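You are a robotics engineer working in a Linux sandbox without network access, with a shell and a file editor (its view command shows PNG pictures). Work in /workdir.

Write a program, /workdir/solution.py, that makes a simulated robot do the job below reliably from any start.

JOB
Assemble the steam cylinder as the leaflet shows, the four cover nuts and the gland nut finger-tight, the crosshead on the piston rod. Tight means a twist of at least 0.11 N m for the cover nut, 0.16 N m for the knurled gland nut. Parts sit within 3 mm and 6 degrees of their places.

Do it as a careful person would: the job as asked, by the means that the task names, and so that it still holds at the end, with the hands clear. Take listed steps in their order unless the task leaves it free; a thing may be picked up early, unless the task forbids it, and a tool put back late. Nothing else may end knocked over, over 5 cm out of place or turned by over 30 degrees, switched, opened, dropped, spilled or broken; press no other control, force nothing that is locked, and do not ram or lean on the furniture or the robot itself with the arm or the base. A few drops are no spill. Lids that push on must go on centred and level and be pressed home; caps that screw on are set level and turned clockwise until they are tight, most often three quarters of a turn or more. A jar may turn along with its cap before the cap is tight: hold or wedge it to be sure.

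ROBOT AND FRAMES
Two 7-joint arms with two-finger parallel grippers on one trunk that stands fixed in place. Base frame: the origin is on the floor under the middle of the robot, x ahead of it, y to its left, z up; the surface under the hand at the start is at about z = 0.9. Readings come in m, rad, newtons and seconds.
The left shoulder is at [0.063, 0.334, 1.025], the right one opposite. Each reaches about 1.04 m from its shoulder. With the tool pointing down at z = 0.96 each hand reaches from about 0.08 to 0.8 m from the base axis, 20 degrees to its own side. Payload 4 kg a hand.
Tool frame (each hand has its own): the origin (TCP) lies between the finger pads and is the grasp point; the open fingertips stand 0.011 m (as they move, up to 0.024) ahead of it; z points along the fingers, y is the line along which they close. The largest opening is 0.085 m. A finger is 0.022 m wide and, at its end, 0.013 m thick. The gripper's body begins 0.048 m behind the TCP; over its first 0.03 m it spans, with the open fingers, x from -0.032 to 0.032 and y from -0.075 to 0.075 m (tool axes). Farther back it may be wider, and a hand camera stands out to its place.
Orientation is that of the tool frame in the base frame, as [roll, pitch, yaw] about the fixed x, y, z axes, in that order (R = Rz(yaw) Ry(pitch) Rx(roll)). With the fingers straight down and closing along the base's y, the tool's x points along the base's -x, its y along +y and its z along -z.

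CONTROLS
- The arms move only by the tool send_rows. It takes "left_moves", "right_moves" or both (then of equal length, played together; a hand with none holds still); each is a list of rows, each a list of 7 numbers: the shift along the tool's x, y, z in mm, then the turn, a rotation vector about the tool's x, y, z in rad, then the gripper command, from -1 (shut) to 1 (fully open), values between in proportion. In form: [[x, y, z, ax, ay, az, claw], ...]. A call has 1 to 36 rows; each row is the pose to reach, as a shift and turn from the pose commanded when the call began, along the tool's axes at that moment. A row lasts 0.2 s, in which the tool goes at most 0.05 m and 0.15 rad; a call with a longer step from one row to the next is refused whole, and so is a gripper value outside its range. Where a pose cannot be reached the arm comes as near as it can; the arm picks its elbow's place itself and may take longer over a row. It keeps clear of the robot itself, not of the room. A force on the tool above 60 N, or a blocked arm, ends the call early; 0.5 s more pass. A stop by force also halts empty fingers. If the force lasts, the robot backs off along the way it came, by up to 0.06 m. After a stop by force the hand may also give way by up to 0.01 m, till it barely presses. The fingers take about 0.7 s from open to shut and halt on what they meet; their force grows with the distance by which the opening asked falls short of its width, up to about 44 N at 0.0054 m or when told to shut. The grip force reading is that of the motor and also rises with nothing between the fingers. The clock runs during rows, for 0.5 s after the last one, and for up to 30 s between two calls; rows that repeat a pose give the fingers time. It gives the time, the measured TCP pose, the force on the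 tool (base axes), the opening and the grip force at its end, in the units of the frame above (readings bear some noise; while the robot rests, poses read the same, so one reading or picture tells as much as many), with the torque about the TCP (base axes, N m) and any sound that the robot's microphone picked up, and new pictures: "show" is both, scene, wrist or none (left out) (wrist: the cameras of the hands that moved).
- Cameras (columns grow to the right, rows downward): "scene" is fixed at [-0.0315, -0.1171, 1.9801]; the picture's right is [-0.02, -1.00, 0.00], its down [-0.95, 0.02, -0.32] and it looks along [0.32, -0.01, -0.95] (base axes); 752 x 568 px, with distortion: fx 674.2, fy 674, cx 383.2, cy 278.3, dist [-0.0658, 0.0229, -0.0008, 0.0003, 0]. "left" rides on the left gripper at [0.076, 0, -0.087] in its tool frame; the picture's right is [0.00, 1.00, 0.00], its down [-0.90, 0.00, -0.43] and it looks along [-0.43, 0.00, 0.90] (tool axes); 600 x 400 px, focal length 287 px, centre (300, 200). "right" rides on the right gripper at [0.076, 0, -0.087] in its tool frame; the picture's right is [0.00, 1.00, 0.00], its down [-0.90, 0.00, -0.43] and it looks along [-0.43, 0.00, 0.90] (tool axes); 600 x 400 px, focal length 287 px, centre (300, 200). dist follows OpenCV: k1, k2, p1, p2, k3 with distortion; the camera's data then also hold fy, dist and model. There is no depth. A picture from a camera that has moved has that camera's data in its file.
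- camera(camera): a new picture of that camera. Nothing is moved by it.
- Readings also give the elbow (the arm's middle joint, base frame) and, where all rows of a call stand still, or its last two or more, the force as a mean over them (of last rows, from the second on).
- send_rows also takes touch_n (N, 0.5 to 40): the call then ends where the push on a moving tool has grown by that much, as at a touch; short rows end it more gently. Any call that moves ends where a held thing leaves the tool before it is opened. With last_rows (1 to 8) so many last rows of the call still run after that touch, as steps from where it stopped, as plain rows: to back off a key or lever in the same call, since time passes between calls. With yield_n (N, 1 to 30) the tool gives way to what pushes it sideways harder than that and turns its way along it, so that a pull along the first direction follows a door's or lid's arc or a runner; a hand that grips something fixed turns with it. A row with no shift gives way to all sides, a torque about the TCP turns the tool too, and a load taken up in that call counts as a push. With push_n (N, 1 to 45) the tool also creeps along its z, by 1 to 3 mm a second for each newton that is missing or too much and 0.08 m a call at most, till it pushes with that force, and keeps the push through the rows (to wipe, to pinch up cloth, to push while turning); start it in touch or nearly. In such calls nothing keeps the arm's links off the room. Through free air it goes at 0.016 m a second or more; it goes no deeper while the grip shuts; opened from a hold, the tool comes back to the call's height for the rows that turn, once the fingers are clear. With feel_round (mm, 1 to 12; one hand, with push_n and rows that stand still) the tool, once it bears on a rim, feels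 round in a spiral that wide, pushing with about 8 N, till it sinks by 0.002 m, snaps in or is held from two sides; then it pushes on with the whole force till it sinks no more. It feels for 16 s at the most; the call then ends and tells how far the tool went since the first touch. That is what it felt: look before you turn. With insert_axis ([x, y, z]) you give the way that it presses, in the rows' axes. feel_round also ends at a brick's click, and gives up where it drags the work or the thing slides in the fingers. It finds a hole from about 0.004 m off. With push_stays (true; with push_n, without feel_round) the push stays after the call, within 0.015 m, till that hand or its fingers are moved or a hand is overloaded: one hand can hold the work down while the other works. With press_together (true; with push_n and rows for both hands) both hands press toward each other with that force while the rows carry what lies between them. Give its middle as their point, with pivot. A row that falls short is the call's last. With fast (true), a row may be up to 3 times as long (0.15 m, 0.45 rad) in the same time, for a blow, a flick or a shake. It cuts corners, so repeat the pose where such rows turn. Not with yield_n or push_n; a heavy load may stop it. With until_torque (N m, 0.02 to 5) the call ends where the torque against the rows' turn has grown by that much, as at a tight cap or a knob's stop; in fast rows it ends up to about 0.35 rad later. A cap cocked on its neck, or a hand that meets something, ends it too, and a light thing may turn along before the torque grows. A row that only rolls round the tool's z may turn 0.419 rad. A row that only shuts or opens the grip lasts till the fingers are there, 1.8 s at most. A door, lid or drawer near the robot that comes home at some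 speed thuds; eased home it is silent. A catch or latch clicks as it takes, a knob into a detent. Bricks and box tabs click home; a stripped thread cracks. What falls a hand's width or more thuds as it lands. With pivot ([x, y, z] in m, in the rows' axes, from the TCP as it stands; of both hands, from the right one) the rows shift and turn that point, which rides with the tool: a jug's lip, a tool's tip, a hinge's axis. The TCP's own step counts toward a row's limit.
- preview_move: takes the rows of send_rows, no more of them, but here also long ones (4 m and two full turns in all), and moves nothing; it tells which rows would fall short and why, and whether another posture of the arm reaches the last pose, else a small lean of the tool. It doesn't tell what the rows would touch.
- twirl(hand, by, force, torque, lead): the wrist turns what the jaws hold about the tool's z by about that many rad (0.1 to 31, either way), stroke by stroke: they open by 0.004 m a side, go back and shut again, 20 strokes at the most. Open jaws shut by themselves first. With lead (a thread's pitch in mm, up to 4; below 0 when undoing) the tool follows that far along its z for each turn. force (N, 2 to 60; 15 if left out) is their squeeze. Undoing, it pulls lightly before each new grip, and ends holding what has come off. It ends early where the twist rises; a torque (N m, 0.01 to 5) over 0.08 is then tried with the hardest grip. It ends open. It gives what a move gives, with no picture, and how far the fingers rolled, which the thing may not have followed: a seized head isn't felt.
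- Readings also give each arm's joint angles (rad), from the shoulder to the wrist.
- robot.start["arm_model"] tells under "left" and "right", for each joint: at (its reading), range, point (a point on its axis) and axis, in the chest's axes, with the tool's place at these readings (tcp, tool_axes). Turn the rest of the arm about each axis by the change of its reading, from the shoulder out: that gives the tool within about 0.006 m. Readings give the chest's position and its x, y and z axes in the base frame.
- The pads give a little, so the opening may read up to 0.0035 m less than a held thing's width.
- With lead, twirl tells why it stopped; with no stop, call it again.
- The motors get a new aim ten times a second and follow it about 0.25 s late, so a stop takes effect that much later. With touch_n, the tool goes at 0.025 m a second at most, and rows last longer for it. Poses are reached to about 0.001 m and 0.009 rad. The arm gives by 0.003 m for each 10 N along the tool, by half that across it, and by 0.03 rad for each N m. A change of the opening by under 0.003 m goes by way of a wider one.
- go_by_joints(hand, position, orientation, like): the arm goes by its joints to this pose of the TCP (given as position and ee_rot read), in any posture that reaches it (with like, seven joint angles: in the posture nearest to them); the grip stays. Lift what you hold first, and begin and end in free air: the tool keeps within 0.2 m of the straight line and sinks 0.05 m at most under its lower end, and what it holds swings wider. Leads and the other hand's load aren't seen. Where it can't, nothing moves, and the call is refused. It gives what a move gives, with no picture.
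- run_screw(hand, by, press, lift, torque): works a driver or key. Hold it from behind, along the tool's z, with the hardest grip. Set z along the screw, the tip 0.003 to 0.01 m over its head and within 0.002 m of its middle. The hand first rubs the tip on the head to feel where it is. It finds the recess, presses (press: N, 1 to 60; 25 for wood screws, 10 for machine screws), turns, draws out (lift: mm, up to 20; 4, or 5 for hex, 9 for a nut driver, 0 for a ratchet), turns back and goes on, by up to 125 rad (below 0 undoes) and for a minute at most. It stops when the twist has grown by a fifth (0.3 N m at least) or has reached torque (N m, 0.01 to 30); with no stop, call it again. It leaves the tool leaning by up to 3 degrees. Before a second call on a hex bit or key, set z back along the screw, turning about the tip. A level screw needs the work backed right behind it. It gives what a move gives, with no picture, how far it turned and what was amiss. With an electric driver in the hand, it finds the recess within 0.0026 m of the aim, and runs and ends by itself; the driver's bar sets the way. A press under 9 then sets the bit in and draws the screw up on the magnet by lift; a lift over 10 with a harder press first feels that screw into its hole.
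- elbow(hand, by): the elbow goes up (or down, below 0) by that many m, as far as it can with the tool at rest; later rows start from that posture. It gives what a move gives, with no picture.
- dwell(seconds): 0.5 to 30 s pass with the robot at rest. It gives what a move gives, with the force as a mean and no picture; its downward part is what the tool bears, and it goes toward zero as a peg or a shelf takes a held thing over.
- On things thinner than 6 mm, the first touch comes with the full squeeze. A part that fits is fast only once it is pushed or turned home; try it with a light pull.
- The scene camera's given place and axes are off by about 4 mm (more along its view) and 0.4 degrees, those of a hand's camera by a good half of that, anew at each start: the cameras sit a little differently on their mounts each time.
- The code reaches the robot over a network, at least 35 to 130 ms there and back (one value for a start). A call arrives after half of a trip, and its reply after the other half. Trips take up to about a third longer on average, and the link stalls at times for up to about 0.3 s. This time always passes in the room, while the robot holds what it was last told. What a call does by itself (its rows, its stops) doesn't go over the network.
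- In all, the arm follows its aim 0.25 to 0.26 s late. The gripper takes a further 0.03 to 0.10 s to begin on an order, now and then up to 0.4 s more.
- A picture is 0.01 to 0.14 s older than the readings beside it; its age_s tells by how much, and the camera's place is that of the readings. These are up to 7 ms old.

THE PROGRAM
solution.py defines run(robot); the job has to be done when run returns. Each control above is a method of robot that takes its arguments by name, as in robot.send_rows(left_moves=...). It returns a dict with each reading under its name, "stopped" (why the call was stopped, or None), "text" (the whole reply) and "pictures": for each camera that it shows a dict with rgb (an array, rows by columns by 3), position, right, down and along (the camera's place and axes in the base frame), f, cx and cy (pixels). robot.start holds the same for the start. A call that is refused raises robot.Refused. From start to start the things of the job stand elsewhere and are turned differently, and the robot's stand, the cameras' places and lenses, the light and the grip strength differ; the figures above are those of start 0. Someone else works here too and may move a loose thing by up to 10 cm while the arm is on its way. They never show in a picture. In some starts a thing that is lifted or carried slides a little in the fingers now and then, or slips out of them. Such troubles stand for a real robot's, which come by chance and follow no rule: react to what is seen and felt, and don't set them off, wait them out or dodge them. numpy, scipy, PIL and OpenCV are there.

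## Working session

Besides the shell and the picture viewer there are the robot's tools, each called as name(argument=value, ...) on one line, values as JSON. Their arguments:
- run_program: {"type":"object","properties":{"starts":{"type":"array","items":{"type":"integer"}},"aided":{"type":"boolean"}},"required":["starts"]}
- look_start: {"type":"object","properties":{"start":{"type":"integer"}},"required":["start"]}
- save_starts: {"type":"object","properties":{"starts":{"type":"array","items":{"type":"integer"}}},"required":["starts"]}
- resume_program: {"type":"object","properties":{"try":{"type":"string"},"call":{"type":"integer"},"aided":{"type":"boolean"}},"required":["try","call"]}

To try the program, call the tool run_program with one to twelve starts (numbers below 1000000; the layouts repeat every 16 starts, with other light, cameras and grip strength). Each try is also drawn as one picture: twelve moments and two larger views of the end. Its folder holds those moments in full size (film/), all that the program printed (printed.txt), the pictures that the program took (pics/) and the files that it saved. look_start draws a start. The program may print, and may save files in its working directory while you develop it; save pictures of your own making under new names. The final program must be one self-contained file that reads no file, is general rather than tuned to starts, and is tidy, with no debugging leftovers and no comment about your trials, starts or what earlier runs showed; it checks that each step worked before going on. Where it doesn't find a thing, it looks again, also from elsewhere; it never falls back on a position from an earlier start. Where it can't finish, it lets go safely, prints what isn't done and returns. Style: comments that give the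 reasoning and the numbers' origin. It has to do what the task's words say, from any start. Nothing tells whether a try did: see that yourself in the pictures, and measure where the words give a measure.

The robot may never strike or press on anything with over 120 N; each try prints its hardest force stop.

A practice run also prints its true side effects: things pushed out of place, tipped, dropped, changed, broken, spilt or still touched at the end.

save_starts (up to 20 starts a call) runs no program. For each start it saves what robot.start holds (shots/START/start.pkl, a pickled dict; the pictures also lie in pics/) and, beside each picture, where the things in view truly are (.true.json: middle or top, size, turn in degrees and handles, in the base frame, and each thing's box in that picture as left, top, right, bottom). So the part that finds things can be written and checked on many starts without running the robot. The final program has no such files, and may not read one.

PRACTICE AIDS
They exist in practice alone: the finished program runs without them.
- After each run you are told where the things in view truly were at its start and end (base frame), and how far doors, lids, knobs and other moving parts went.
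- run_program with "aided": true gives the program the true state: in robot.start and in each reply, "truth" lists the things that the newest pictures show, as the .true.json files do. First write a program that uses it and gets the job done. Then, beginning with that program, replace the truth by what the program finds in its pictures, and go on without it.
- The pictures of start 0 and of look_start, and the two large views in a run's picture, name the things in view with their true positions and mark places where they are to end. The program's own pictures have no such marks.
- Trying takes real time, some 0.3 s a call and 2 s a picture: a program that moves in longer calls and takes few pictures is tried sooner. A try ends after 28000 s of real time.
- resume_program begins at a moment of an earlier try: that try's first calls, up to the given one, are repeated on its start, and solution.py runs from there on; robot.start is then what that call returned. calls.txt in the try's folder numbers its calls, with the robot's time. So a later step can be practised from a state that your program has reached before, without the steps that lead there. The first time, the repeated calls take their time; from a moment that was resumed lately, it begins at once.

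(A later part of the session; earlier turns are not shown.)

```bash
cd /workdir; grep -v "stroke [0-9]* True" runs/019_start8/log.txt | cut -c1-200 | sed 's/stopped in row/row/; s/(left hand): //; s/the commanded pose.* F/F/'
```

```text
[8] fixtures 0.51 0.45 pics 2
[77]    call 44 go_by_joints right {}  F [ 0.6 -1.   0.6]
[77] stock gasket[-95, 180, 15] 0.84 cover[69, 274, 22] 0.74 piston[133, 0, 73] 0.79 nut[-141, -492, 7] 0.78 crosshead[-113, -308, 34] 0.74 ring[-106, -392, 4] 0.88 ring[-31, -479, 4] 0.85 bush[32, 10
[77] survey [354.9  80.1 900. ] -0.07 leaflet[96, -361, 132] 0.45 ['board[-100, -241, 6] 0.46'] cpu 33.45 MB 271
[77] take gasket[-95, 180, 15] 0.84 left cost 0.03 lean 0.02 cpu 33.50
[106] sight gasket[-95, 180, 15] 0.81 pic 16 moved 0.44 true-est [ 1.1 -0.2  0.1] tilt 0 dyaw -0 z 0.914
[109] sight gasket[-95, 180, 15] 0.78 pic 17 moved 0.21 true-est [ 1.1 -0.3  0.2] tilt 0 dyaw 0 z 0.914
[115] took True 32.00
[115] grip gasket 0.70 pic 18 d [-1.5  0.5  0.1] turn [0.2 0.1 1.5] true-est [ 0.5 -0.   0.4] tilt 0 dyaw 0 z 0.982 w 32.00
[118] grip gasket 0.73 pic 19 d [-0.1 -0.   0.1] turn [ 0.  -0.  -0.1] true-est [ 1.  -0.5  0.1] tilt 1 dyaw -0 z 1.04 w 32.00
[122]    call 62 send_rows left {'touch_n': 3} row 7 the force on the tool changed by as much as was asked; F [ 0.5  0.1 -2.3]
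[136]    call 63 send_rows left {'push_n': 5, 'feel_round': 4} row 2 it sank and bears again, or is held from two sides; F [0.  0.3 0.6]
[136] slide gate 19.75 gap -5.22 F [ 1.6  0.5 -0.2]
[146] seated gasket 0.78 [-0.5 -0.1  0.3] 0.48 true-est [ 0.1 -0.1  0. ] tilt 0 dyaw -1 z 1.0
[146] take piston[133, 0, 73] 0.79 left cost 0.01 lean 0.05 cpu 35.00
[149] sight piston[133, 0, 73] 0.78 pic 22 moved 0.24 true-est [ 1.1 -0.1 -0.6] tilt 0 dyaw 0 z 0.9
[152] sight piston[133, 0, 73] 0.78 pic 23 moved 0.13 true-est [ 1.3 -0.1 -0.6] tilt 0 dyaw 0 z 0.9
[158] took True 13.70
[158] grip piston 0.71 pic 24 d [-0.3  0.8 -0.1] turn [-0.  -0.1  0. ] true-est [ 0.3 -0.2  0.6] tilt 1 dyaw 0 z 0.97 w 13.70
[161] grip piston 0.74 pic 25 d [ 0.3 -0.2  0.1] turn [-0.1  0.3 -0. ] true-est [1.  0.8 1. ] tilt 0 dyaw 0 z 1.043 w 13.70
[175] slide gate 78.00 gap 0.05 F [ 2.5 -1.1 -0.1]
[178] take bush[32, 106, 4] 0.81 left cost 0.05 lean 0.01 cpu 38.05
[184] sight bush[31, 107, 4] 0.81 pic 26 moved 0.76 true-est [ 1.8 -1.1 -0.4] tilt 0 dyaw 0 z 0.9
[187] sight bush[32, 107, 4] 0.78 pic 27 moved 0.61 true-est [ 1.2 -1.  -0.4] tilt 0 dyaw 0 z 0.9
[192] took True 23.90
[201]    call 100 send_rows left {'touch_n': np.float64(5.0317601465456985)} row 15 the force on the tool changed by as much as was asked; F [-0.2  0.7
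[204] set down bush[-160, -80, 4] 1.00
[204] take cover[69, 274, 22] 0.74 left cost 0.01 lean 0.04 cpu 39.79
[210] sight cover[69, 275, 22] 0.72 pic 28 moved 0.63 true-est [ 1.  -0.1  0.1] tilt 0 dyaw 0 z 0.9
[213] sight cover[69, 275, 22] 0.74 pic 29 moved 0.29 true-est [ 1.2 -0.3  0.1] tilt 0 dyaw 0 z 0.9
[218] took True 34.70
[218] grip back cover 0.71 pic 30 d [-0.2  0.1  0. ] turn [ 0.1 -0.2 -0.3] true-est [ 1.8 -0.4  0.5] tilt 0 dyaw 0 z 0.97 w 34.70
[221]    call 113 send_rows left {} row 8 the held thing left the tool; F [-1.2 -0.3 -0.8]
[221] TROUBLE the left arm was stopped on its way: row 8 the held thing left the tool; the commanded pose is now the measured one pic 30 call 113
[242] stock nut[-141, -492, 7] 0.78 crosshead[-113, -308, 34] 0.74 ring[-106, -392, 4] 0.88 ring[-31, -479, 4] 0.85 nut[-81, -463, 4] 0.76 nut[-119, -30, 4] 0.75 nut[-169, 66, 4] 0.73 nut[-162, -24, 4
[242] take cover[75, 278, 22] 0.76 left cost 0.01 lean 0.02 cpu 42.72
[246] sight cover[76, 279, 22] 0.73 pic 35 moved 0.36 true-est [ 1.4 -0.6  0.1] tilt 0 dyaw 0 z 0.9
[249] sight cover[75, 279, 22] 0.73 pic 36 moved 0.43 true-est [ 1.8 -0.7  0.2] tilt 0 dyaw 0 z 0.9
[255] took True 34.50
[255] grip back cover 0.71 pic 37 d [-0.2  0.1 -0. ] turn [ 0.1 -0.4  0.3] true-est [ 1.6 -0.   0.7] tilt 0 dyaw -1 z 0.97 w 34.50
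[258] grip back cover 0.70 pic 38 d [-0.  0.  0.] turn [ 0.1 -0.4  0.1] true-est [ 1.5 -0.3  0.6] tilt 0 dyaw 0 z 1.083 w 34.50
[268] slide gate 69.00 gap 30.01 F [  2.7   1.1 -10.4]
[275] slide gate 26.00 gap -0.19 F [ 4.1  1.4 -7.4]
[285] seated back cover 0.65 [-0.8 -0.7 -0.6] 0.38 true-est [ 0.1 -1.2 -0.1] tilt 0 dyaw 0 z 0.998
[285] take nut[-119, -30, 4] 0.75 left cost 0.63 lean 0.00 cpu 43.78
[295] sight nut[-119, -31, 4] 0.76 pic 41 moved 0.49 true-est [1.6 0.4 0.3] tilt 0 dyaw -2 z 0.9
[298] sight nut[-119, -30, 4] 0.74 pic 42 moved 0.76 true-est [ 1.4 -0.3  0.2] tilt 0 dyaw -2 z 0.9
[304] took True 17.50
[304] grip cover nut 0.75 pic 43 d [0.1 0.2 0.9] turn [-0.  -1.1  0.2] true-est [ 0.1 -0.7  1.1] tilt 0 dyaw 1 z 0.969 w 17.50
[313] grip cover nut 0.67 pic 44 d [-0.1  0.1 -3.3] turn [ 0.2 -1.5 -0.5] true-est [1.7 0.6 1.5] tilt 0 dyaw -0 z 1.048 w 16.80
[317]    call 170 send_rows left {'touch_n': 3} row 6 the force on the tool changed by as much as was asked; F [ 2.6 -0.4  0.5]
[317] slide gate 5.01 gap -0.65 F [ 2.6 -0.4  0.5]
[441]    call 248 send_rows left {'until_torque': 0.2} row 2 the torque grew by the amount asked; F [0.9 0.  0.1]
[441] stroke 18 False tq 0.14 F [0.9 0.  0.1] w 17.60 g 18.70 roll -2.13
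[446]    call 253 send_rows left {'until_torque': 0.2} row 4 the torque grew by the amount asked; F [ 1.  -0.3  0.7]
[446] tight 18 False tq -0.24 F [ 1.  -0.3  0.7] w 16.70 g 44.10 roll -2.16
[451]    call 258 send_rows left {'until_torque': 0.2} row 5 the torque grew by the amount asked; F [1.  0.6 1.1]
[451] tight 18 False tq -0.11 F [1.  0.6 1.1] w 16.70 g 43.70 roll -2.12
[463] seated cover nut 0.68 [0.1 0.1 0.5] 1.16 true-est [ 0.7 -0.5  0.3] tilt 0 dyaw -16 z 1.013
[463] take nut[-162, -24, 4] 0.71 left cost 0.01 lean 0.00 cpu 45.23
[468] sight nut[-162, -23, 4] 0.79 pic 47 moved 0.38 true-est [ 1.2 -0.8  0.3] tilt 0 dyaw 1 z 0.9
[471] sight nut[-162, -24, 4] 0.72 pic 48 moved 0.64 true-est [ 1.3 -0.5  0.3] tilt 0 dyaw -1 z 0.9
[473]    call 273 send_rows left {'touch_n': 4} row 4 the force on the tool changed by as much as was asked; F [0.5 0.  0.4]
[473] TROUBLE the fingers could not get round the cover nut pic 48 call 273
[494] stock nut[-141, -492, 7] 0.78 crosshead[-113, -308, 34] 0.74 ring[-106, -392, 4] 0.88 ring[-31, -479, 4] 0.85 nut[-81, -463, 4] 0.76 bush[-162, -80, 4] 0.82 nut[-169, 66, 4] 0.77 nut[-162, -24, 
[494] take nut[-162, -24, 4] 0.76 left cost 0.11 lean 0.00 cpu 47.99
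[500] sight nut[-162, -23, 4] 0.80 pic 53 moved 0.32 true-est [ 1.  -0.7  0.3] tilt 0 dyaw -1 z 0.9
[503] sight nut[-162, -23, 4] 0.78 pic 54 moved 0.18 true-est [ 1.  -0.8  0.3] tilt 0 dyaw -0 z 0.9
[506]    call 290 send_rows left {'touch_n': 4} row 7 the force on the tool changed by as much as was asked; F [-0.5  0.3  0.4]
[509] took True 17.00
[509] grip cover nut 0.79 pic 55 d [0.1 0.2 0.7] turn [-0.  -0.2  0. ] true-est [1.9 0.2 1.3] tilt 0 dyaw -0 z 0.971 w 17.00
[515] grip cover nut 0.72 pic 56 d [0.1 0.2 0.1] turn [-0.  -1.  -0.6] true-est [ 1.6 -1.6  1.5] tilt 0 dyaw -1 z 1.043 w 17.00
[520]    call 300 send_rows left {'touch_n': 3} row 5 the force on the tool changed by as much as was asked; F [ 0.  -0.4  0.6]
[526]    call 301 send_rows left {'push_n': 5, 'feel_round': 4} row 2 it sank and bears again, or is held from two sides; F [ 0.8 -0.5 -0.2]
[527]    call 302 send_rows left {'touch_n': 3} row 1 the force on the tool changed by as much as was asked; F [0.3 1.6 0. ]
[527] slide gate 4.99 gap -0.85 F [0.3 1.6 0. ]
[653]    call 382 send_rows left {'until_torque': 0.2} row 2 the torque grew by the amount asked; F [ 2.8 -1.3 -0.7]
[653] stroke 18 False tq 0.21 F [ 2.8 -1.3 -0.7] w 18.00 g 19.20 roll 0.78
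[658]    call 387 send_rows left {'until_torque': 0.2} row 4 the torque grew by the amount asked; F [ 1.8  0.9 -1.1]
[658] tight 18 False tq -0.14 F [ 1.8  0.9 -1.1] w 17.00 g 43.20 roll 0.71
[663]    call 392 send_rows left {'until_torque': 0.2} row 5 the torque grew by the amount asked; F [2.3 1.3 0.5]
[663] tight 18 False tq -0.15 F [2.3 1.3 0.5] w 17.00 g 43.70 roll 0.75
[675] seated cover nut 0.59 [ 0.2 -0.2  0.2] 2.00 true-est [1.5 0.2 0.3] tilt 0 dyaw -16 z 1.013
[675] take nut[-169, 66, 4] 0.77 left cost 0.06 lean 0.00 cpu 49.51
[678] sight nut[-169, 66, 4] 0.77 pic 59 moved 0.45 true-est [0.9 0.2 0.3] tilt 0 dyaw -2 z 0.9
[681] sight nut[-169, 66, 4] 0.83 pic 60 moved 0.45 true-est [1.2 0.1 0.3] tilt 0 dyaw -1 z 0.9
[684]    call 406 send_rows left {'touch_n': 4} row 7 the force on the tool changed by as much as was asked; F [-0.4  0.1 -0.1]
[688] took True 16.80
[688] grip cover nut 0.76 pic 61 d [0.1 0.3 1.8] turn [ 0.  -2.   0.6] true-est [ 1.  -1.5  2.1] tilt 0 dyaw 0 z 0.971 w 16.80
[692] grip cover nut 0.80 pic 62 d [ 0.1 -0.1 -0.3] turn [ 0.  -1.9  0.1] true-est [ 2.3 -0.6  1.3] tilt 0 dyaw -0 z 1.044 w 16.80
[698]    call 418 send_rows left {'touch_n': 3} row 6 the force on the tool changed by as much as was asked; F [0.7 0.6 0. ]
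[698] slide gate 5.01 gap -1.50 F [0.7 0.6 0. ]
[825]    call 496 send_rows left {'until_torque': 0.2} row 3 the torque grew by the amount asked; F [ 0.4 -1.1  0.2]
[825] stroke 18 False tq 0.06 F [ 0.4 -1.1  0.2] w 18.10 g 19.70 roll -0.55
[830]    call 501 send_rows left {'until_torque': 0.2} row 5 the torque grew by the amount asked; F [-0.5 -0.3  1.2]
[830] tight 18 False tq -0.17 F [-0.5 -0.3  1.2] w 16.90 g 44.20 roll -0.67
[835]    call 506 send_rows left {'until_torque': 0.2} row 5 the torque grew by the amount asked; F [-0.3 -0.6  0.2]
[835] tight 18 False tq -0.07 F [-0.3 -0.6  0.2] w 16.50 g 43.80 roll -0.65
[851] seated cover nut 0.64 [-0.1  0.1  0.5] 3.05 true-est [ 1.4 -0.6  0.3] tilt 0 dyaw -17 z 1.013
[851] take nut[-81, -463, 4] 0.76 right cost 6.04 lean 0.00 cpu 51.26
[861] sight nut[-80, -464, 4] 0.78 pic 65 moved 1.15 true-est [0.3 1.8 0.3] tilt 0 dyaw 0 z 0.9
[864] sight nut[-80, -464, 4] 0.80 pic 66 moved 0.36 true-est [0.3 2.1 0.3] tilt 0 dyaw -0 z 0.9
[870] took True 16.70
[880]    call 529 send_rows right {'touch_n': np.float64(4.739346332918477)} row 15 (right hand): the force on the tool changed by as much as was asked; F [-0.7  0.9
[883] set down nut[-160, -20, 4] 1.00
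[883] take nut[-160, -20, 4] 1.00 left cost 0.04 lean 0.00 cpu 52.38
[898] sight nut[-166, -20, 4] 0.77 pic 67 moved 13.93 true-est [1.7 0.1 0.2] tilt 0 dyaw 1 z 0.9
[898] took False 26.00
[898] take nut[-166, -20, 4] 0.77 left cost 0.00 lean 0.00 cpu 53.11
[900] sight nut[-166, -20, 4] 0.75 pic 68 moved 0.23 true-est [1.8 0.1 0.2] tilt 0 dyaw 0 z 0.9
[903] sight nut[-166, -20, 4] 0.72 pic 69 moved 0.15 true-est [1.8 0.1 0.2] tilt 0 dyaw 1 z 0.9
[908] took True 16.60
[908] grip cover nut 0.82 pic 70 d [-0.1  0.3 -0.8] turn [ 0.  -1.7 -0.2] true-est [ 1.2 -0.4 -0.5] tilt 0 dyaw -1 z 0.971 w 16.60
[917] grip cover nut 0.86 pic 71 d [ 0.  -0.1 -0. ] turn [-0.  -0.2  0.2] true-est [ 0.6 -0.6 -1. ] tilt 1 dyaw 0 z 1.042 w 16.60
[922]    call 552 send_rows left {'touch_n': 3} row 6 the force on the tool changed by as much as was asked; F [0.1 0.8 0.1]
[928]    call 553 send_rows left {'push_n': 5, 'feel_round': 4} row 2 it sank and bears again, or is held from two sides; F [0.  0.2 0. ]
[930]    call 554 send_rows left {'touch_n': 3} row 2 the force on the tool changed by as much as was asked; F [-0.2 -0.6  1. ]
[930] slide gate 4.99 gap 0.82 F [-0.2 -0.6  1. ]
[1049]    call 635 send_rows left {'until_torque': 0.2} row 3 the torque grew by the amount asked; F [-0.5 -0.4  0. ]
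[1049] stroke 18 False tq 0.18 F [-0.5 -0.4  0. ] w 17.90 g 18.20 roll -0.61
[1054]    call 640 send_rows left {'until_torque': 0.2} row 5 the torque grew by the amount asked; F [ 0.3 -0.1 -0.1]
[1054] tight 18 False tq -0.20 F [ 0.3 -0.1 -0.1] w 16.90 g 43.40 roll -0.70
[1059]    call 645 send_rows left {'until_torque': 0.2} row 5 the torque grew by the amount asked; F [-0.3 -0.7  1.5]
[1059] tight 18 False tq -0.15 F [-0.3 -0.7  1.5] w 16.80 g 43.60 roll -0.68
[1070] seated cover nut 0.67 [0.  0.2 0.1] 0.59 true-est [0.8 0.2 0.3] tilt 0 dyaw -17 z 1.013
[1070] take bush[-162, -80, 4] 0.82 left cost 0.02 lean 0.00 cpu 54.16
[1074] sight bush[-162, -79, 4] 0.82 pic 74 moved 0.39 true-est [ 0.7 -0.8 -0.1] tilt 0 dyaw 0 z 0.9
[1077] sight bush[-162, -79, 4] 0.78 pic 75 moved 0.07 true-est [ 0.8 -0.7 -0.1] tilt 0 dyaw 0 z 0.9
[1083] took True 23.50
[1083] grip neck bush 0.77 pic 76 d [0.2 0.1 1.9] turn [-0.   0.1 -0. ] true-est [ 2.6 -0.9  2.2] tilt 0 dyaw 0 z 0.969 w 23.50
[1086] grip neck bush 0.75 pic 77 d [ 0.2  0.1 -0.2] turn [-0.   0.3  0. ] true-est [ 2.9 -0.8  2.1] tilt 0 dyaw 0 z 1.084 w 23.50
[1095]    call 673 send_rows left {'touch_n': 3} row 12 the force on the tool changed by as much as was asked; F [-0.7 -1.8 -1.3]
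[1115]    call 675 send_rows left {'touch_n': 3} row 1 the force on the tool changed by as much as was asked; F [-1.1  0.3  0. ]
[1115] slide gate 24.00 gap -1.88 F [-1.1  0.3  0. ]
[1120]    call 679 send_rows left {'touch_n': 8} row 10 the force on the tool changed by as much as was asked; F [0.3 0.7 0.2]
[1120] proud -0.08
[1122] take ring[-106, -392, 4] 0.88 right cost 6.01 lean 0.00 cpu 55.08
[1130]    call 682 go_by_joints left {}  F [ 0.6  0.1 -0.1]
[1134] sight ring[-106, -393, 4] 0.86 pic 78 moved 0.79 true-est [-0.   1.4  0.5] tilt 0 dyaw 0 z 0.9
[1138] TROUBLE the packing ring is not where it was pic 79 call 687
[1150]    call 690 go_by_joints right {}  F [ 1.3 -0.3  0.3]
[1163]    call 694 go_by_joints right {}  F [ 1.8  0.4 -0.5]
[1174]    call 699 go_by_joints right {}  F [-0.2  0.4  0. ]
[1174] stock nut[-140, -493, 7] 0.79 crosshead[-113, -308, 34] 0.70 ring[-162, -420, 4] 0.89 ring[-31, -479, 4] 0.87 missing []
[1174] take ring[-162, -420, 4] 0.89 right cost 8.26 lean 7.50 cpu 58.58
[1179] sight ring[-161, -420, 4] 0.88 pic 84 moved 0.43 true-est [0.4 0.9 0.4] tilt 0 dyaw 0 z 0.9
[1182] sight ring[-161, -420, 4] 0.81 pic 85 moved 0.46 true-est [0.  0.8 0.4] tilt 0 dyaw 0 z 0.9
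[1188] took True 24.00
[1198]    call 710 send_rows right {'touch_n': np.float64(5.024933656389525)} row 15 (right hand): the force on the tool changed by as much as was asked; F [-0.3  0.
[1201] set down ring[-160, -50, 4] 1.00
[1201] take ring[-160, -50, 4] 1.00 left cost 0.01 lean 0.00 cpu 59.77
[1218] sight ring[-160, -49, 4] 0.86 pic 86 moved 1.27 true-est [ 0.6 -0.5  0.4] tilt 0 dyaw 0 z 0.9
[1220] sight ring[-161, -49, 4] 0.78 pic 87 moved 0.28 true-est [ 0.9 -0.4  0.4] tilt 0 dyaw 0 z 0.9
[1226] took True 23.90
[1226] grip packing ring 0.75 pic 88 d [0.  0.3 2. ] turn [ 0.  -0.4  0. ] true-est [ 2.3 -1.1  2.6] tilt 0 dyaw 0 z 0.969 w 23.90
[1232]    call 726 go_by_joints left {}  F [-0.5 -0.4  0.8]
[1232] grip packing ring 0.78 pic 89 d [-0.2 -0.1  0.7] turn [-0.  -2.9 -0.1] true-est [2.5 0.1 2.9] tilt 0 dyaw 0 z 1.083 w 23.90
[1240]    call 734 send_rows left {'touch_n': 3} row 8 the force on the tool changed by as much as was asked; F [ 0.4 -0.2 -0.2]
[1260] slide gate 24.00 gap -4.95 F [-9.5  1.4  6.5]
[1266]    call 740 send_rows left {'touch_n': 8} row 9 the force on the tool changed by as much as was asked; F [-0.8 -0.2  0.5]
[1266] proud 0.12
[1267] take ring[-31, -479, 4] 0.87 right cost 6.40 lean 0.00 cpu 61.35
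[1278] sight ring[-31, -479, 4] 0.86 pic 90 moved 0.44 true-est [1.1 1.3 0.4] tilt 0 dyaw 0 z 0.9
[1281] sight ring[-31, -479, 4] 0.85 pic 91 moved 0.17 true-est [1.3 1.3 0.4] tilt 0 dyaw 0 z 0.9
[1287] took True 23.90
[1296]    call 752 send_rows right {'touch_n': np.float64(5.024933656389525)} row 15 (right hand): the force on the tool changed by as much as was asked; F [-0.1  0.
[1298] set down ring[-160, -50, 4] 1.00
[1298] take ring[-160, -50, 4] 1.00 left cost 0.01 lean 0.00 cpu 62.26
[1315] sight ring[-164, -50, 4] 0.86 pic 92 moved 3.58 true-est [ 0.8 -0.6  0.4] tilt 0 dyaw 0 z 0.9
[1318] sight ring[-164, -50, 4] 0.80 pic 93 moved 0.18 true-est [ 0.9 -0.4  0.4] tilt 0 dyaw 0 z 0.9
[1321]    call 763 send_rows left {'touch_n': 4} row 7 the force on the tool changed by as much as was asked; F [ 0.2 -0.3  0.7]
[1325] took True 24.00
[1325] grip packing ring 0.75 pic 94 d [0.2 0.3 2.1] turn [ 0.  -0.3  0. ] true-est [ 2.5 -1.8  2.6] tilt 0 dyaw 0 z 0.97 w 24.00
[1328] grip packing ring 0.82 pic 95 d [-0.2 -0.1  0.9] turn [-0.  -3.5 -0.1] true-est [3.2 0.3 3. ] tilt 0 dyaw 0 z 1.084 w 24.00
[1335]    call 774 send_rows left {'touch_n': 3} row 16 the force on the tool changed by as much as was asked; F [-2.1 -1.7 -0.5]
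[1335] slide gate 24.00 gap 1.35 F [-2.1 -1.7 -0.5]
[1340] proud -0.07
[1342] take nut[-140, -493, 7] 0.79 right cost 6.02 lean 0.01 cpu 63.78
[1351] sight nut[-140, -493, 7] 0.78 pic 96 moved 0.25 true-est [1.4 0.7 0.7] tilt 0 dyaw 0 z 0.9
[1354] sight nut[-140, -493, 7] 0.71 pic 97 moved 0.05 true-est [1.5 0.8 0.7] tilt 0 dyaw 0 z 0.9
[1361]    call 790 send_rows right {} row 6 (right hand): the held thing left the tool; F [ 0.8 -0.2 -0.2]
[1361] TROUBLE the gland nut has slipped out of the fingers pic 97 call 790
[1376]    call 799 go_by_joints right {}  F [ 0.4 -0.7  0.4]
[1380] stock crosshead[-113, -308, 34] 0.70 nut[-139, -501, 7] 0.81 missing []
[1380] take nut[-139, -501, 7] 0.81 right cost 6.01 lean 0.00 cpu 66.30
[1383] sight nut[-139, -500, 7] 0.83 pic 102 moved 0.66 true-est [1.3 0.3 0.6] tilt 0 dyaw 0 z 0.9
[1386] sight nut[-139, -500, 7] 0.71 pic 103 moved 0.33 true-est [1.  0.3 0.7] tilt 0 dyaw 0 z 0.9
[1392] took True 44.70
[1404]    call 812 send_rows right {'touch_n': np.float64(5.942249211610086)} row 15 (right hand): the force on the tool changed by as much as was asked; F [0.2 0.7 
[1406] set down nut[-160, -50, 7] 1.00
[1406] take nut[-160, -50, 7] 1.00 left cost 0.01 lean 0.00 cpu 67.65
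[1422] sight nut[-161, -50, 7] 0.77 pic 104 moved 0.70 true-est [ 0.9 -0.5  0.7] tilt 0 dyaw 0 z 0.9
[1425] sight nut[-161, -49, 7] 0.74 pic 105 moved 0.25 true-est [ 0.8 -0.7  0.7] tilt 0 dyaw 0 z 0.9
[1432] took True 44.60
[1432] grip gland nut 0.66 pic 106 d [0.8 0.2 1.2] turn [ 0.   2.3 -0. ] true-est [ 2.3 -1.1  1.9] tilt 0 dyaw 0 z 0.97 w 44.60
[1437] grip gland nut 0.66 pic 107 d [ 0.1 -0.1  0.4] turn [-0.  -0.7 -0. ] true-est [1.1 0.6 2.4] tilt 1 dyaw 0 z 1.084 w 44.60
[1444]    call 831 send_rows left {'touch_n': 4} row 13 the force on the tool changed by as much as was asked; F [0.5 0.7 0.6]
[1444] slide gate 18.00 gap -1.25 F [0.5 0.7 0.6]
[1509]    call 857 send_rows left {'until_torque': 0.28} row 3 the torque grew by the amount asked; F [0.2 1.3 0.5]
[1509] stroke 5 False tq -0.09 F [0.2 1.3 0.5] w 44.70 g 12.10 roll -1.39
[1515]    call 862 send_rows left {'until_torque': 0.28} row 2 the torque grew by the amount asked; F [0.  2.7 0.2]
[1515] tight 5 False tq -0.23 F [0.  2.7 0.2] w 44.80 g 42.90 roll -2.41
[1520]    call 867 send_rows left {'until_torque': 0.28} row 3 the torque grew by the amount asked; F [1.5 0.7 0.5]
[1520] tight 5 False tq -0.19 F [1.5 0.7 0.5] w 44.60 g 43.40 roll -2.38
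[1531] seated gland nut 0.78 [-0.7 -0.5  0.8] 1.05 true-est [ 0.1 -1.2  1.7] tilt 0 dyaw 0 z 1.033
[1531] take crosshead[-113, -308, 34] 0.70 left cost 0.12 lean 0.02 cpu 68.85
[1536] sight crosshead[-114, -306, 34] 0.74 pic 110 moved 1.75 true-est [ 1.2 -0.   0.7] tilt 0 dyaw -0 z 0.908
[1539] sight crosshead[-114, -306, 34] 0.73 pic 111 moved 0.23 true-est [1.2 0.1 0.7] tilt 0 dyaw -0 z 0.908
[1545] took True 21.80
[1545] grip crosshead 0.66 pic 112 d [0.7 0.  0.3] turn [-0.  -0.1  0.5] true-est [ 2.1 -0.3  1.7] tilt 0 dyaw 0 z 0.979 w 21.80
[1549] grip crosshead 0.77 pic 113 d [ 0.1  0.3 -0.4] turn [ 0.  -0.4 -0.1] true-est [0.9 0.4 0.9] tilt 0 dyaw 0 z 1.083 w 21.80
[1555]    call 891 send_rows left {'touch_n': 6} row 11 the force on the tool changed by as much as was asked; F [ 0.2 -0.7 -2.6]
[1555] slide gate 16.00 gap -0.72 F [ 0.2 -0.7 -2.6]
[1566] seated crosshead 0.75 [-1.  -0.4 -0.1] 0.10 true-est [ 0.1 -0.2  0.2] tilt 0 dyaw 0 z 1.051
[1570] end cpu 69.70 MB 271 pics 115 calls 900
```

```bash
cd /workdir; tail -8 runs/019_start1/calls.txt | cut -c1-400; tail -8 runs/019_start1/printed.txt | cut -c1-400; ls runs/019_start1 runs/019_start1/film; head -c 1500 runs/019_start8/calls.txt
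```

```text
575 1071.7 s send_rows
576 1075.2 s send_rows
577 1076.6 s send_rows
578 1079.0 s send_rows
579 1080.2 s send_rows
580 1081.2 s send_rows
581 1082.2 s send_rows
582 1086.2 s send_rows
[135] done: gasket
[167] done: piston
[249] done: room round the cylinder
[303] done: back cover
[492] done: cover nut 1
[694] done: cover nut 2
[884] done: cover nut 3
[1082] giving up: row 1 steps farther than a row can; nothing moved. Not done: cover nut 4, neck bush, packing ring 1, packing ring 2, gland nut, crosshead
runs/019_start1:
calls.txt
film
film.png
log.txt
pics
printed.txt
solution.py

runs/019_start1/film:
00_0s.png
01_40s.png
02_73s.png
03_135s.png
04_201s.png
05_260s.png
06_368s.png
07_458s.png
08_627s.png
09_863s.png
10_976s.png
11_1086s.png
1 1.0 s send_rows
2 2.9 s send_rows
3 3.9 s send_rows
4 5.2 s send_rows
5 6.2 s send_rows
6 6.3 s camera
7 7.6 s send_rows
8 7.7 s camera
9 13.1 s send_rows
10 13.9 s send_rows
11 16.3 s send_rows
12 16.3 s camera
13 19.7 s send_rows
14 20.5 s send_rows
15 20.5 s camera
16 24.1 s send_rows
17 24.9 s send_rows
18 24.9 s camera
19 28.4 s send_rows
20 28.4 s camera
21 31.8 s send_rows
22 31.8 s camera
23 35.1 s send_rows
24 35.2 s camera
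25 37.2 s send_rows
26 37.3 s camera
27 39.7 s send_rows
28 40.5 s send_rows
29 40.5 s camera
30 52.6 s send_rows
31 53.4 s send_rows
32 57.7 s send_rows
33 58.4 s send_rows
34 58.5 s camera
35 60.8 s send_rows
36 61.5 s send_rows
37 61.6 s camera
38 63.9 s send_rows
39 64.6 s send_rows
40 64.7 s camera
41 70.0 s send_rows
42 70.0 s camera
43 73.7 s send_rows
44 76.6 s go_by_joints
45 76.6 s camera
46 100.6 s send_rows
47 104.9 s send_rows
48 105.7 s send_rows
49 105.7 s camera
50 108.8 s send_rows
51 108.8 s camera
52 109.7 s send_rows
53 111.8 s send_rows
54 112.8 s send_rows
55 114.6 s send_rows
56 114.6 s camera
57 117.5 s send_rows
58 118.3 s send_rows
59 118.3 s camera
60 119.6 s send_rows
61 120.4 s send_rows
62 122.2 s send_rows
63 135.5 s send_rows
64 136.3 s send_rows
65 137.2 s send_rows
66 138.8 s send_rows
67 142.4 s send_rows
68 142.5 s camera
69 146.4 s send_rows
70 146.5 s camera
71 148.6 s send_rows
72 148.7 s camera
73 151.7 s send_rows
74 151.8 s camera
75 152.6 s send_rows
76 154.8 s send_rows
77 156.1 s send_rows
78 157.8 s 
```

```bash
cd /workdir; cat src/b_shapes.py
```

```text
# ------------------------------------------------------------------------------------ models

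class Piece:
    """A box, a round bar or a hexagon bar along its own z. Sizes are given in mm."""

    def __init__(self, kind, half, centre, rotation=np.eye(3), seen=True):
        self.kind, self.seen = kind, seen   # unseen: an obstacle, but its edges are not fitted
        self.half = np.array(half) * MM
        self.frame = pose(np.array(centre) * MM, rotation)
        self.edges = [self._placed(*edge) for edge in self._edges()] if seen else []

    def distance(self, points):
        """Distance to the surface, below zero inside; off a corner it is a little too short."""
        points = np.abs(within(self.frame, points))
        x, y, z = points[..., 0], points[..., 1], points[..., 2]
        if self.kind == "box":
            across = np.maximum(x - self.half[0], y - self.half[1])
        elif self.kind == "round":
            across = np.sqrt(x * x + y * y) - self.half[0]
        else:
            across = np.maximum(x, 0.5 * x + 0.866 * y) - self.half[0]
        return np.maximum(across, z - self.half[2])

    def _placed(self, points, tangents):
        return carried(self.frame, points), tangents @ self.frame[:3, :3].T

    @staticmethod
    def _line(a, b):
        count = int(np.clip(length(b - a) / (3 * MM), 1, 24))
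        along = (np.arange(count)[:, None] + 0.5) / count
        return a + (b - a) * along, np.tile(unit(b - a), (count, 1))

    def _edges(self):
        hx, hy, hz = self.half
        if self.kind == "round":
            count = int(np.clip(hx / MM * 2.5, 16, 56))
            angles = np.arange(count) * 2 * np.pi / count
            return [(hx * heading(angles) + z * Z, heading(angles + np.pi / 2)) for z in (-hz, hz)]
        if self.kind == "box":
            corners = np.array([[hx, hy, 0], [-hx, hy, 0], [-hx, -hy, 0], [hx, -hy, 0]])
        else:
            corners = hx / 0.866 * heading(np.arange(30, 390, 60) * DEG)
        rims = [self._line(a + z * Z, b + z * Z)
                for a, b in zip(corners, np.roll(corners, 1, 0)) for z in (-hz, hz)]
        return rims + [self._line(a - hz * Z, a + hz * Z) for a in corners]

    def flanks(self, eye):
        """The two lines along a round bar at which it ends, seen from `eye`."""
        eye = within(self.frame, eye)
        radius, _, hz = self.half
        if self.kind != "round" or not self.seen or hz < 2 * MM or length(eye[:2]) <= radius:
            return []
        angles = np.arctan2(eye[1], eye[0]) + np.array([-1, 1]) * np.arccos(radius / length(eye[:2]))
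        return [self._placed(*self._line(a - hz * Z, a + hz * Z)) for a in radius * heading(angles)]


def bar(radius, bottom, top, at=(0, 0), kind="round", seen=True):
    return Piece(kind, (radius, radius, (top - bottom) / 2), (*at[:2], (top + bottom) / 2), seen=seen)


def block(xs, ys, zs, seen=True):
    spans = np.array([xs, ys, zs], float)
    return Piece("box", np.abs(spans[:, 1] - spans[:, 0]) / 2, spans.mean(1), seen=seen)


def skin(piece, step):
    """Points spread over the surface of a piece."""
    points = lattice(*[spread(h, step) for h in piece.half])
    points = points[(np.abs(points) > piece.half - 1e-9).any(1)]
    if piece.kind != "box":
        points[:, :2] *= (piece.half[0] / np.maximum(length(points[:, :2]), piece.half[0]))[:, None]
    return carried(piece.frame, points)


class Shape:
    """Solid pieces less holes. The origin is the middle of the underside, z is up."""

    # Steps along a line of sight, close at first so as not to skip the 2 mm gasket.
    SIGHT = np.r_[0.8, 1.6, 3, 5, 7.5, 10, 14, 19, 25, 32, 40:150:10] * MM

    def __init__(self, name, solids, holes=(), decks=0, period=0, tilts=()):
        self.name, self.solids, self.holes = name, solids, holes
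        self.period = period * DEG          # the turn after which it looks the same; 0 if round
        self.tilts = np.array(tilts) * DEG  # how it may lean on an edge or lie on its side
        self.decks = solids[:decks]         # the first so many pieces are flat enough to lie on
        self.skin = np.vstack([skin(piece, max(4 * MM, piece.half.max() / 5)) for piece in solids])
        corners = np.vstack([carried(piece.frame, lattice(*[(-h, h) for h in piece.half]))
                             for piece in solids])
        self.height = corners[:, 2].max()
        self.middle = (corners.min(0) + corners.max(0)) / 2
        self.half = corners.max(0) - self.middle
        self.reach = length(corners - self.middle).max()
        self._outlines = {}

    def distance(self, points):
        """Distance to the solid pieces, as if they had no holes."""
        return np.min([piece.distance(points) for piece in self.solids], 0)

    def outline(self, eye):
        """Points on the edges that can be seen from `eye`, and the edges' directions there."""
        edges = [edge for piece in self.solids for edge in piece.edges + piece.flanks(eye)]
        edges += [edge for hole in self.holes for edge in hole.edges]
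        points, tangents = (np.vstack(column) for column in zip(*edges))
        sight = points + unit(eye - points) * self.SIGHT[self.SIGHT < 2 * self.reach, None, None]
        # A hole is made 0.5 mm wider, so that it leaves no skin where it ends flush with a face.
        gaps = np.max([self.distance(sight)] + [0.5 * MM - hole.distance(sight) for hole in self.holes], 0)
        clear = gaps.min(0) > -0.25 * MM
        return points[clear], tangents[clear]

    def rough_outline(self, direction):
        """Forty points of the outline from about that direction, remembered, for searching."""
        key = tuple(np.round(direction * 5).astype(int))
        if key not in self._outlines:
            points, tangents = self.outline(self.middle + 0.3 * unit(np.array(key, float)))
            keep = np.linspace(0, len(points) - 1, 40).astype(int)
            self._outlines[key] = np.stack([points[keep] - self.middle, tangents[keep]])
        return self._outlines[key]

    def depth(self, rotations):
        """How far the middle is above the lowest point, for each way of being turned."""
        return -((self.skin - self.middle) @ np.asarray(rotations)[..., 2, :].T).min(0)


# All sizes were measured on the things themselves, in calibrated pictures and with the fingers.
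STUDS = 50 * heading(np.array([45, 135, 225, 315]) * DEG)      # mm from the cylinder's axis
SHEET_SLOPE = 62 * DEG
CYLINDER = Shape(
    "cylinder",
    [bar(62, 88, 100), block((-75, 75), (-75, 75), (0, 10)), block((-74, -68), (-35, 35), (22, 85)),
     bar(43, 10, 88, seen=False), bar(62, 10, 22, seen=False),
     block((-68, -30), (-30, 30), (26, 81), seen=False)]
    + [bar(4.6, 100, 127, stud) for stud in STUDS]
    + [Piece("box", (24, 9, 9), (*corner * 78, 19), turn(45 * DEG * Z), seen=False)    # two clamps
       for corner in heading(np.array([45, 225]) * DEG)[:, :2]]
    + [bar(9, 10, 37, corner * 73, seen=False) for corner in heading(np.array([45, 225]) * DEG)],
    [bar(30.2, 22, 98), bar(32.2, 98, 100)], decks=2)
LEAFLET = Shape(
    "leaflet",
    [Piece("box", (148.5, 210, 1), (71, 0, 133), turn(-SHEET_SLOPE * Y)), block((2, 192), (-210, 210), (0, 2)),
     Piece("box", (125, 205, 18), (97, 0, 135), turn(-SHEET_SLOPE * Y), seen=False),
     block((12, 190), (-205, 205), (0, 18), seen=False),
     block((40, 190), (-205, 205), (0, 60), seen=False), block((135, 190), (-105, 105), (0, 250), seen=False)])
BOARD = Shape("peg board", [block((-55, 55), (-115, 115), (0, 8))]
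              + [bar(4.2, 8, 12, peg) for peg in lattice((-27, 27), (-78, -26, 26, 78), 0)], decks=1)
VICE = Shape("vice", [block((-205, -73), (355, 530), (0, 25)), block((-280, -50), (390, 490), (0, 135))])
# The gasket lies on two rails, 68 mm long, and may be up to 14 mm off their middle.
STAND = Shape("gasket stand", [block((-48, 48), (-56, 56), (0, 4))]
              + [block((-48, 48), (side * 44, side * 56), (0, 14)) for side in (-1, 1)], decks=1)
GASKET = Shape("gasket", [bar(62, 0, 2)], [bar(31.3, 0, 2)] + [bar(5.8, 0, 2, stud) for stud in STUDS],
               period=90, tilts=(8,))
PISTON = Shape("piston", [bar(30, 0, 23.3), bar(7, 23.3, 141), bar(5, 141, 145, seen=False)],
               tilts=(10, 100))
COVER = Shape("back cover", [bar(61.8, 3, 15), bar(17, 15, 44.2), bar(29, 0, 3, seen=False)],
              [bar(12.2, 19, 44.2)] + [bar(5.8, 3, 15, stud) for stud in STUDS],
              decks=1, period=90, tilts=(7,))
LEANS = (20, 35, 50, 65, 90)
NUT = Shape("cover nut", [bar(8.3, 0, 7.5, kind="hexagon")], [bar(5.2, 0, 7.5)], period=60, tilts=LEANS)
BUSH = Shape("neck bush", [bar(11.8, 0, 8.3)], [bar(7.8, 0, 8.3)], tilts=LEANS)
RING = Shape("packing ring", [bar(11.8, 0, 7.3)], [bar(7.6, 0, 7.3)], tilts=LEANS)
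GLAND = Shape("gland nut", [bar(22.3, 0, 14.6)], [bar(7.6, 10, 14.6), bar(17.2, 0, 10)], tilts=(15, 30, 90))
CROSSHEAD = Shape(
    "crosshead",
    [bar(12.8, 0, 17), block((-17.3, 17.3), (-11, 11), (17, 50))]
    + [block((side * 17.3, side * 21.8), (-12.6, 12.6), (14.5, 53.7)) for side in (-1, 1)],
    [bar(7.2, 0, 16), Piece("round", (4, 4, 11), (0, 0, 35), turn(90 * DEG * X))],
    period=180, tilts=(45, 60, 75, 90))


def fingertip(opening):
    """How far the fingertips stand ahead of the TCP: they swing on links 57 mm long, from 24.4 mm
    at an opening of 11 mm back to 11 mm when open (measured by touching the bench)."""
    return (24.4 - 57.15 + np.sqrt(57.15 ** 2 - (opening / MM / 2 - 5.5) ** 2)) * MM


def finger_pieces(opening):
    """The fingers with their knuckles and links, in the tool frame."""
    half, tip, pieces = opening / MM / 2, fingertip(opening) / MM, []
    for side in (-1, 1):
        link = np.array([0, side * (half + 8), tip - 45]), np.array([0, side * 13, -77])
        slant = pointed(pose(), unit(link[0] - link[1]))[:3, :3]
        pieces += [block((-11, 11), (side * half, side * (half + 13)), (tip - 40, tip)),
                   block((-14, 14), (side * (half + 2), side * (half + 32)), (tip - 58, tip - 41)),
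                   Piece("box", (20, 6, 34), np.mean(link, 0), slant),
                   block((-14, 14), (side * 56, side * 76), (-92, -33))]
    return pieces


# The gripper's body widens toward the wrist; then come a box on its back and the two cameras.
HAND = [block((-25, 25), (-25, 25), (-62, -48)), block((-32, 32), (-38, 38), (-78, -62)), bar(38, -250, -78),
        bar(46, -350, -250), block((-52, -28), (-20, 20), (-118, -83)),
        block((61, 96), (-16, 16), (-110, -84)), block((30, 72), (-46, 46), (-163, -136))]


@functools.lru_cache(16)
def hand_points(opening, shut=None):
    """Points on the hand, and on its fingers when `shut`, as rows of x, y, z and the room to leave.
    That grows from nothing at the tips, which must come close, by 2 mm for each 100 mm behind them."""
    fingers = finger_pieces(opening) + (finger_pieces(shut)[::4] if shut is not None else [])
    points = np.vstack([skin(piece, 12 * MM if number % 4 else 6.5 * MM) for number, piece in enumerate(fingers[:8])]
                       + [skin(piece, 6.5 * MM) for piece in fingers[8:]]
                       + [skin(piece, max(12 * MM, piece.half.max() / 4)) for piece in HAND])
    return np.c_[points, 0.02 * (fingertip(opening) - points[:, 2])]


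class Thing:
    """Something on the bench, and where it was last seen."""

    def __init__(self, shape, frame, score=1.0):
        self.shape, self.frame, self.score = shape, frame, score

    @property
    def middle(self):
        return carried(self.frame, self.shape.middle)

    def distance(self, points):
        return self.shape.distance(within(self.frame, points))


class Bench:
    """The bench top and the things known to stand on it."""

    def __init__(self):
        self.height = BENCH_HEIGHT
        self.things = []

    def distance(self, points, but=(), near=0.02):
        """Distance from each point to the nearest thing; exact up to `near`."""
        gaps = points[..., 2] - self.height
        rows = np.ascontiguousarray(points.reshape(-1, 3).T)
        low, high = rows.min(1, initial=np.inf), rows.max(1, initial=-np.inf)
        for thing in self.things:
            middle, half = thing.middle, np.abs(thing.frame[:3, :3]) @ thing.shape.half + near
            if thing not in but and (low < middle + half).all() and (high > middle - half).all():
                close = (np.abs(rows - middle[:, None]) < half[:, None]).all(0).reshape(gaps.shape)
                gaps[close] = np.minimum(gaps[close], thing.distance(points[close]))
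        return gaps

    def ground(self, places, but=()):
        """The places, each put on the bench or on the highest flat face above it."""
        places = places * (1, 1, 0) + self.height * Z
        for thing in self.things:
            for deck in thing.shape.decks if thing not in but else ():
                middle = carried(thing.frame, deck.frame[:3, 3])
                over = deck.distance(within(thing.frame, places * (1, 1, 0) + middle * Z)) < 0
                places[over, 2] = np.maximum(places[over, 2], middle[2] + deck.half[2])
        return places

    def vacant(self, middle, half, step):
        """Places `step` apart, within `half` (x, y) of the middle, on which something could lie."""
        places = self.ground(middle + lattice(spread(half[0], step), spread(half[1], step), 0))
        return places[self.distance(places + 5 * MM * Z, near=4 * MM) > 3.5 * MM]

    def clearance(self, frames, cloud, but=()):
        """For each pose of the tool, the least room round a cloud of points that rides with it."""
        frames = np.asarray(frames)
        points = cloud[:, :3] @ frames[:, :3, :3].transpose(0, 2, 1) + frames[:, None, :3, 3]
        return (self.distance(points, but) - cloud[:, 3]).min(1)

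    def hides(self, points, eye, but=()):
        """Whether something stands between each point and the eye."""
        ways, hidden = unit(eye - points), np.zeros(len(points), bool)
        for thing in self.things:
            if thing not in but and thing.shape.height > 0.011:
                nearest = np.maximum(((thing.middle - points) * ways).sum(1), 0)[:, None]
                close = ~hidden & (length(points + ways * nearest - thing.middle) < thing.shape.reach)
                if close.any():
                    steps = nearest[close] + spread(thing.shape.reach, thing.shape.reach / 9)
                    sight = points[close, None] + ways[close, None] * np.maximum(steps, 0.012)[..., None]
                    hidden[close] = thing.distance(sight).min(1) < 0
        return hidden
```

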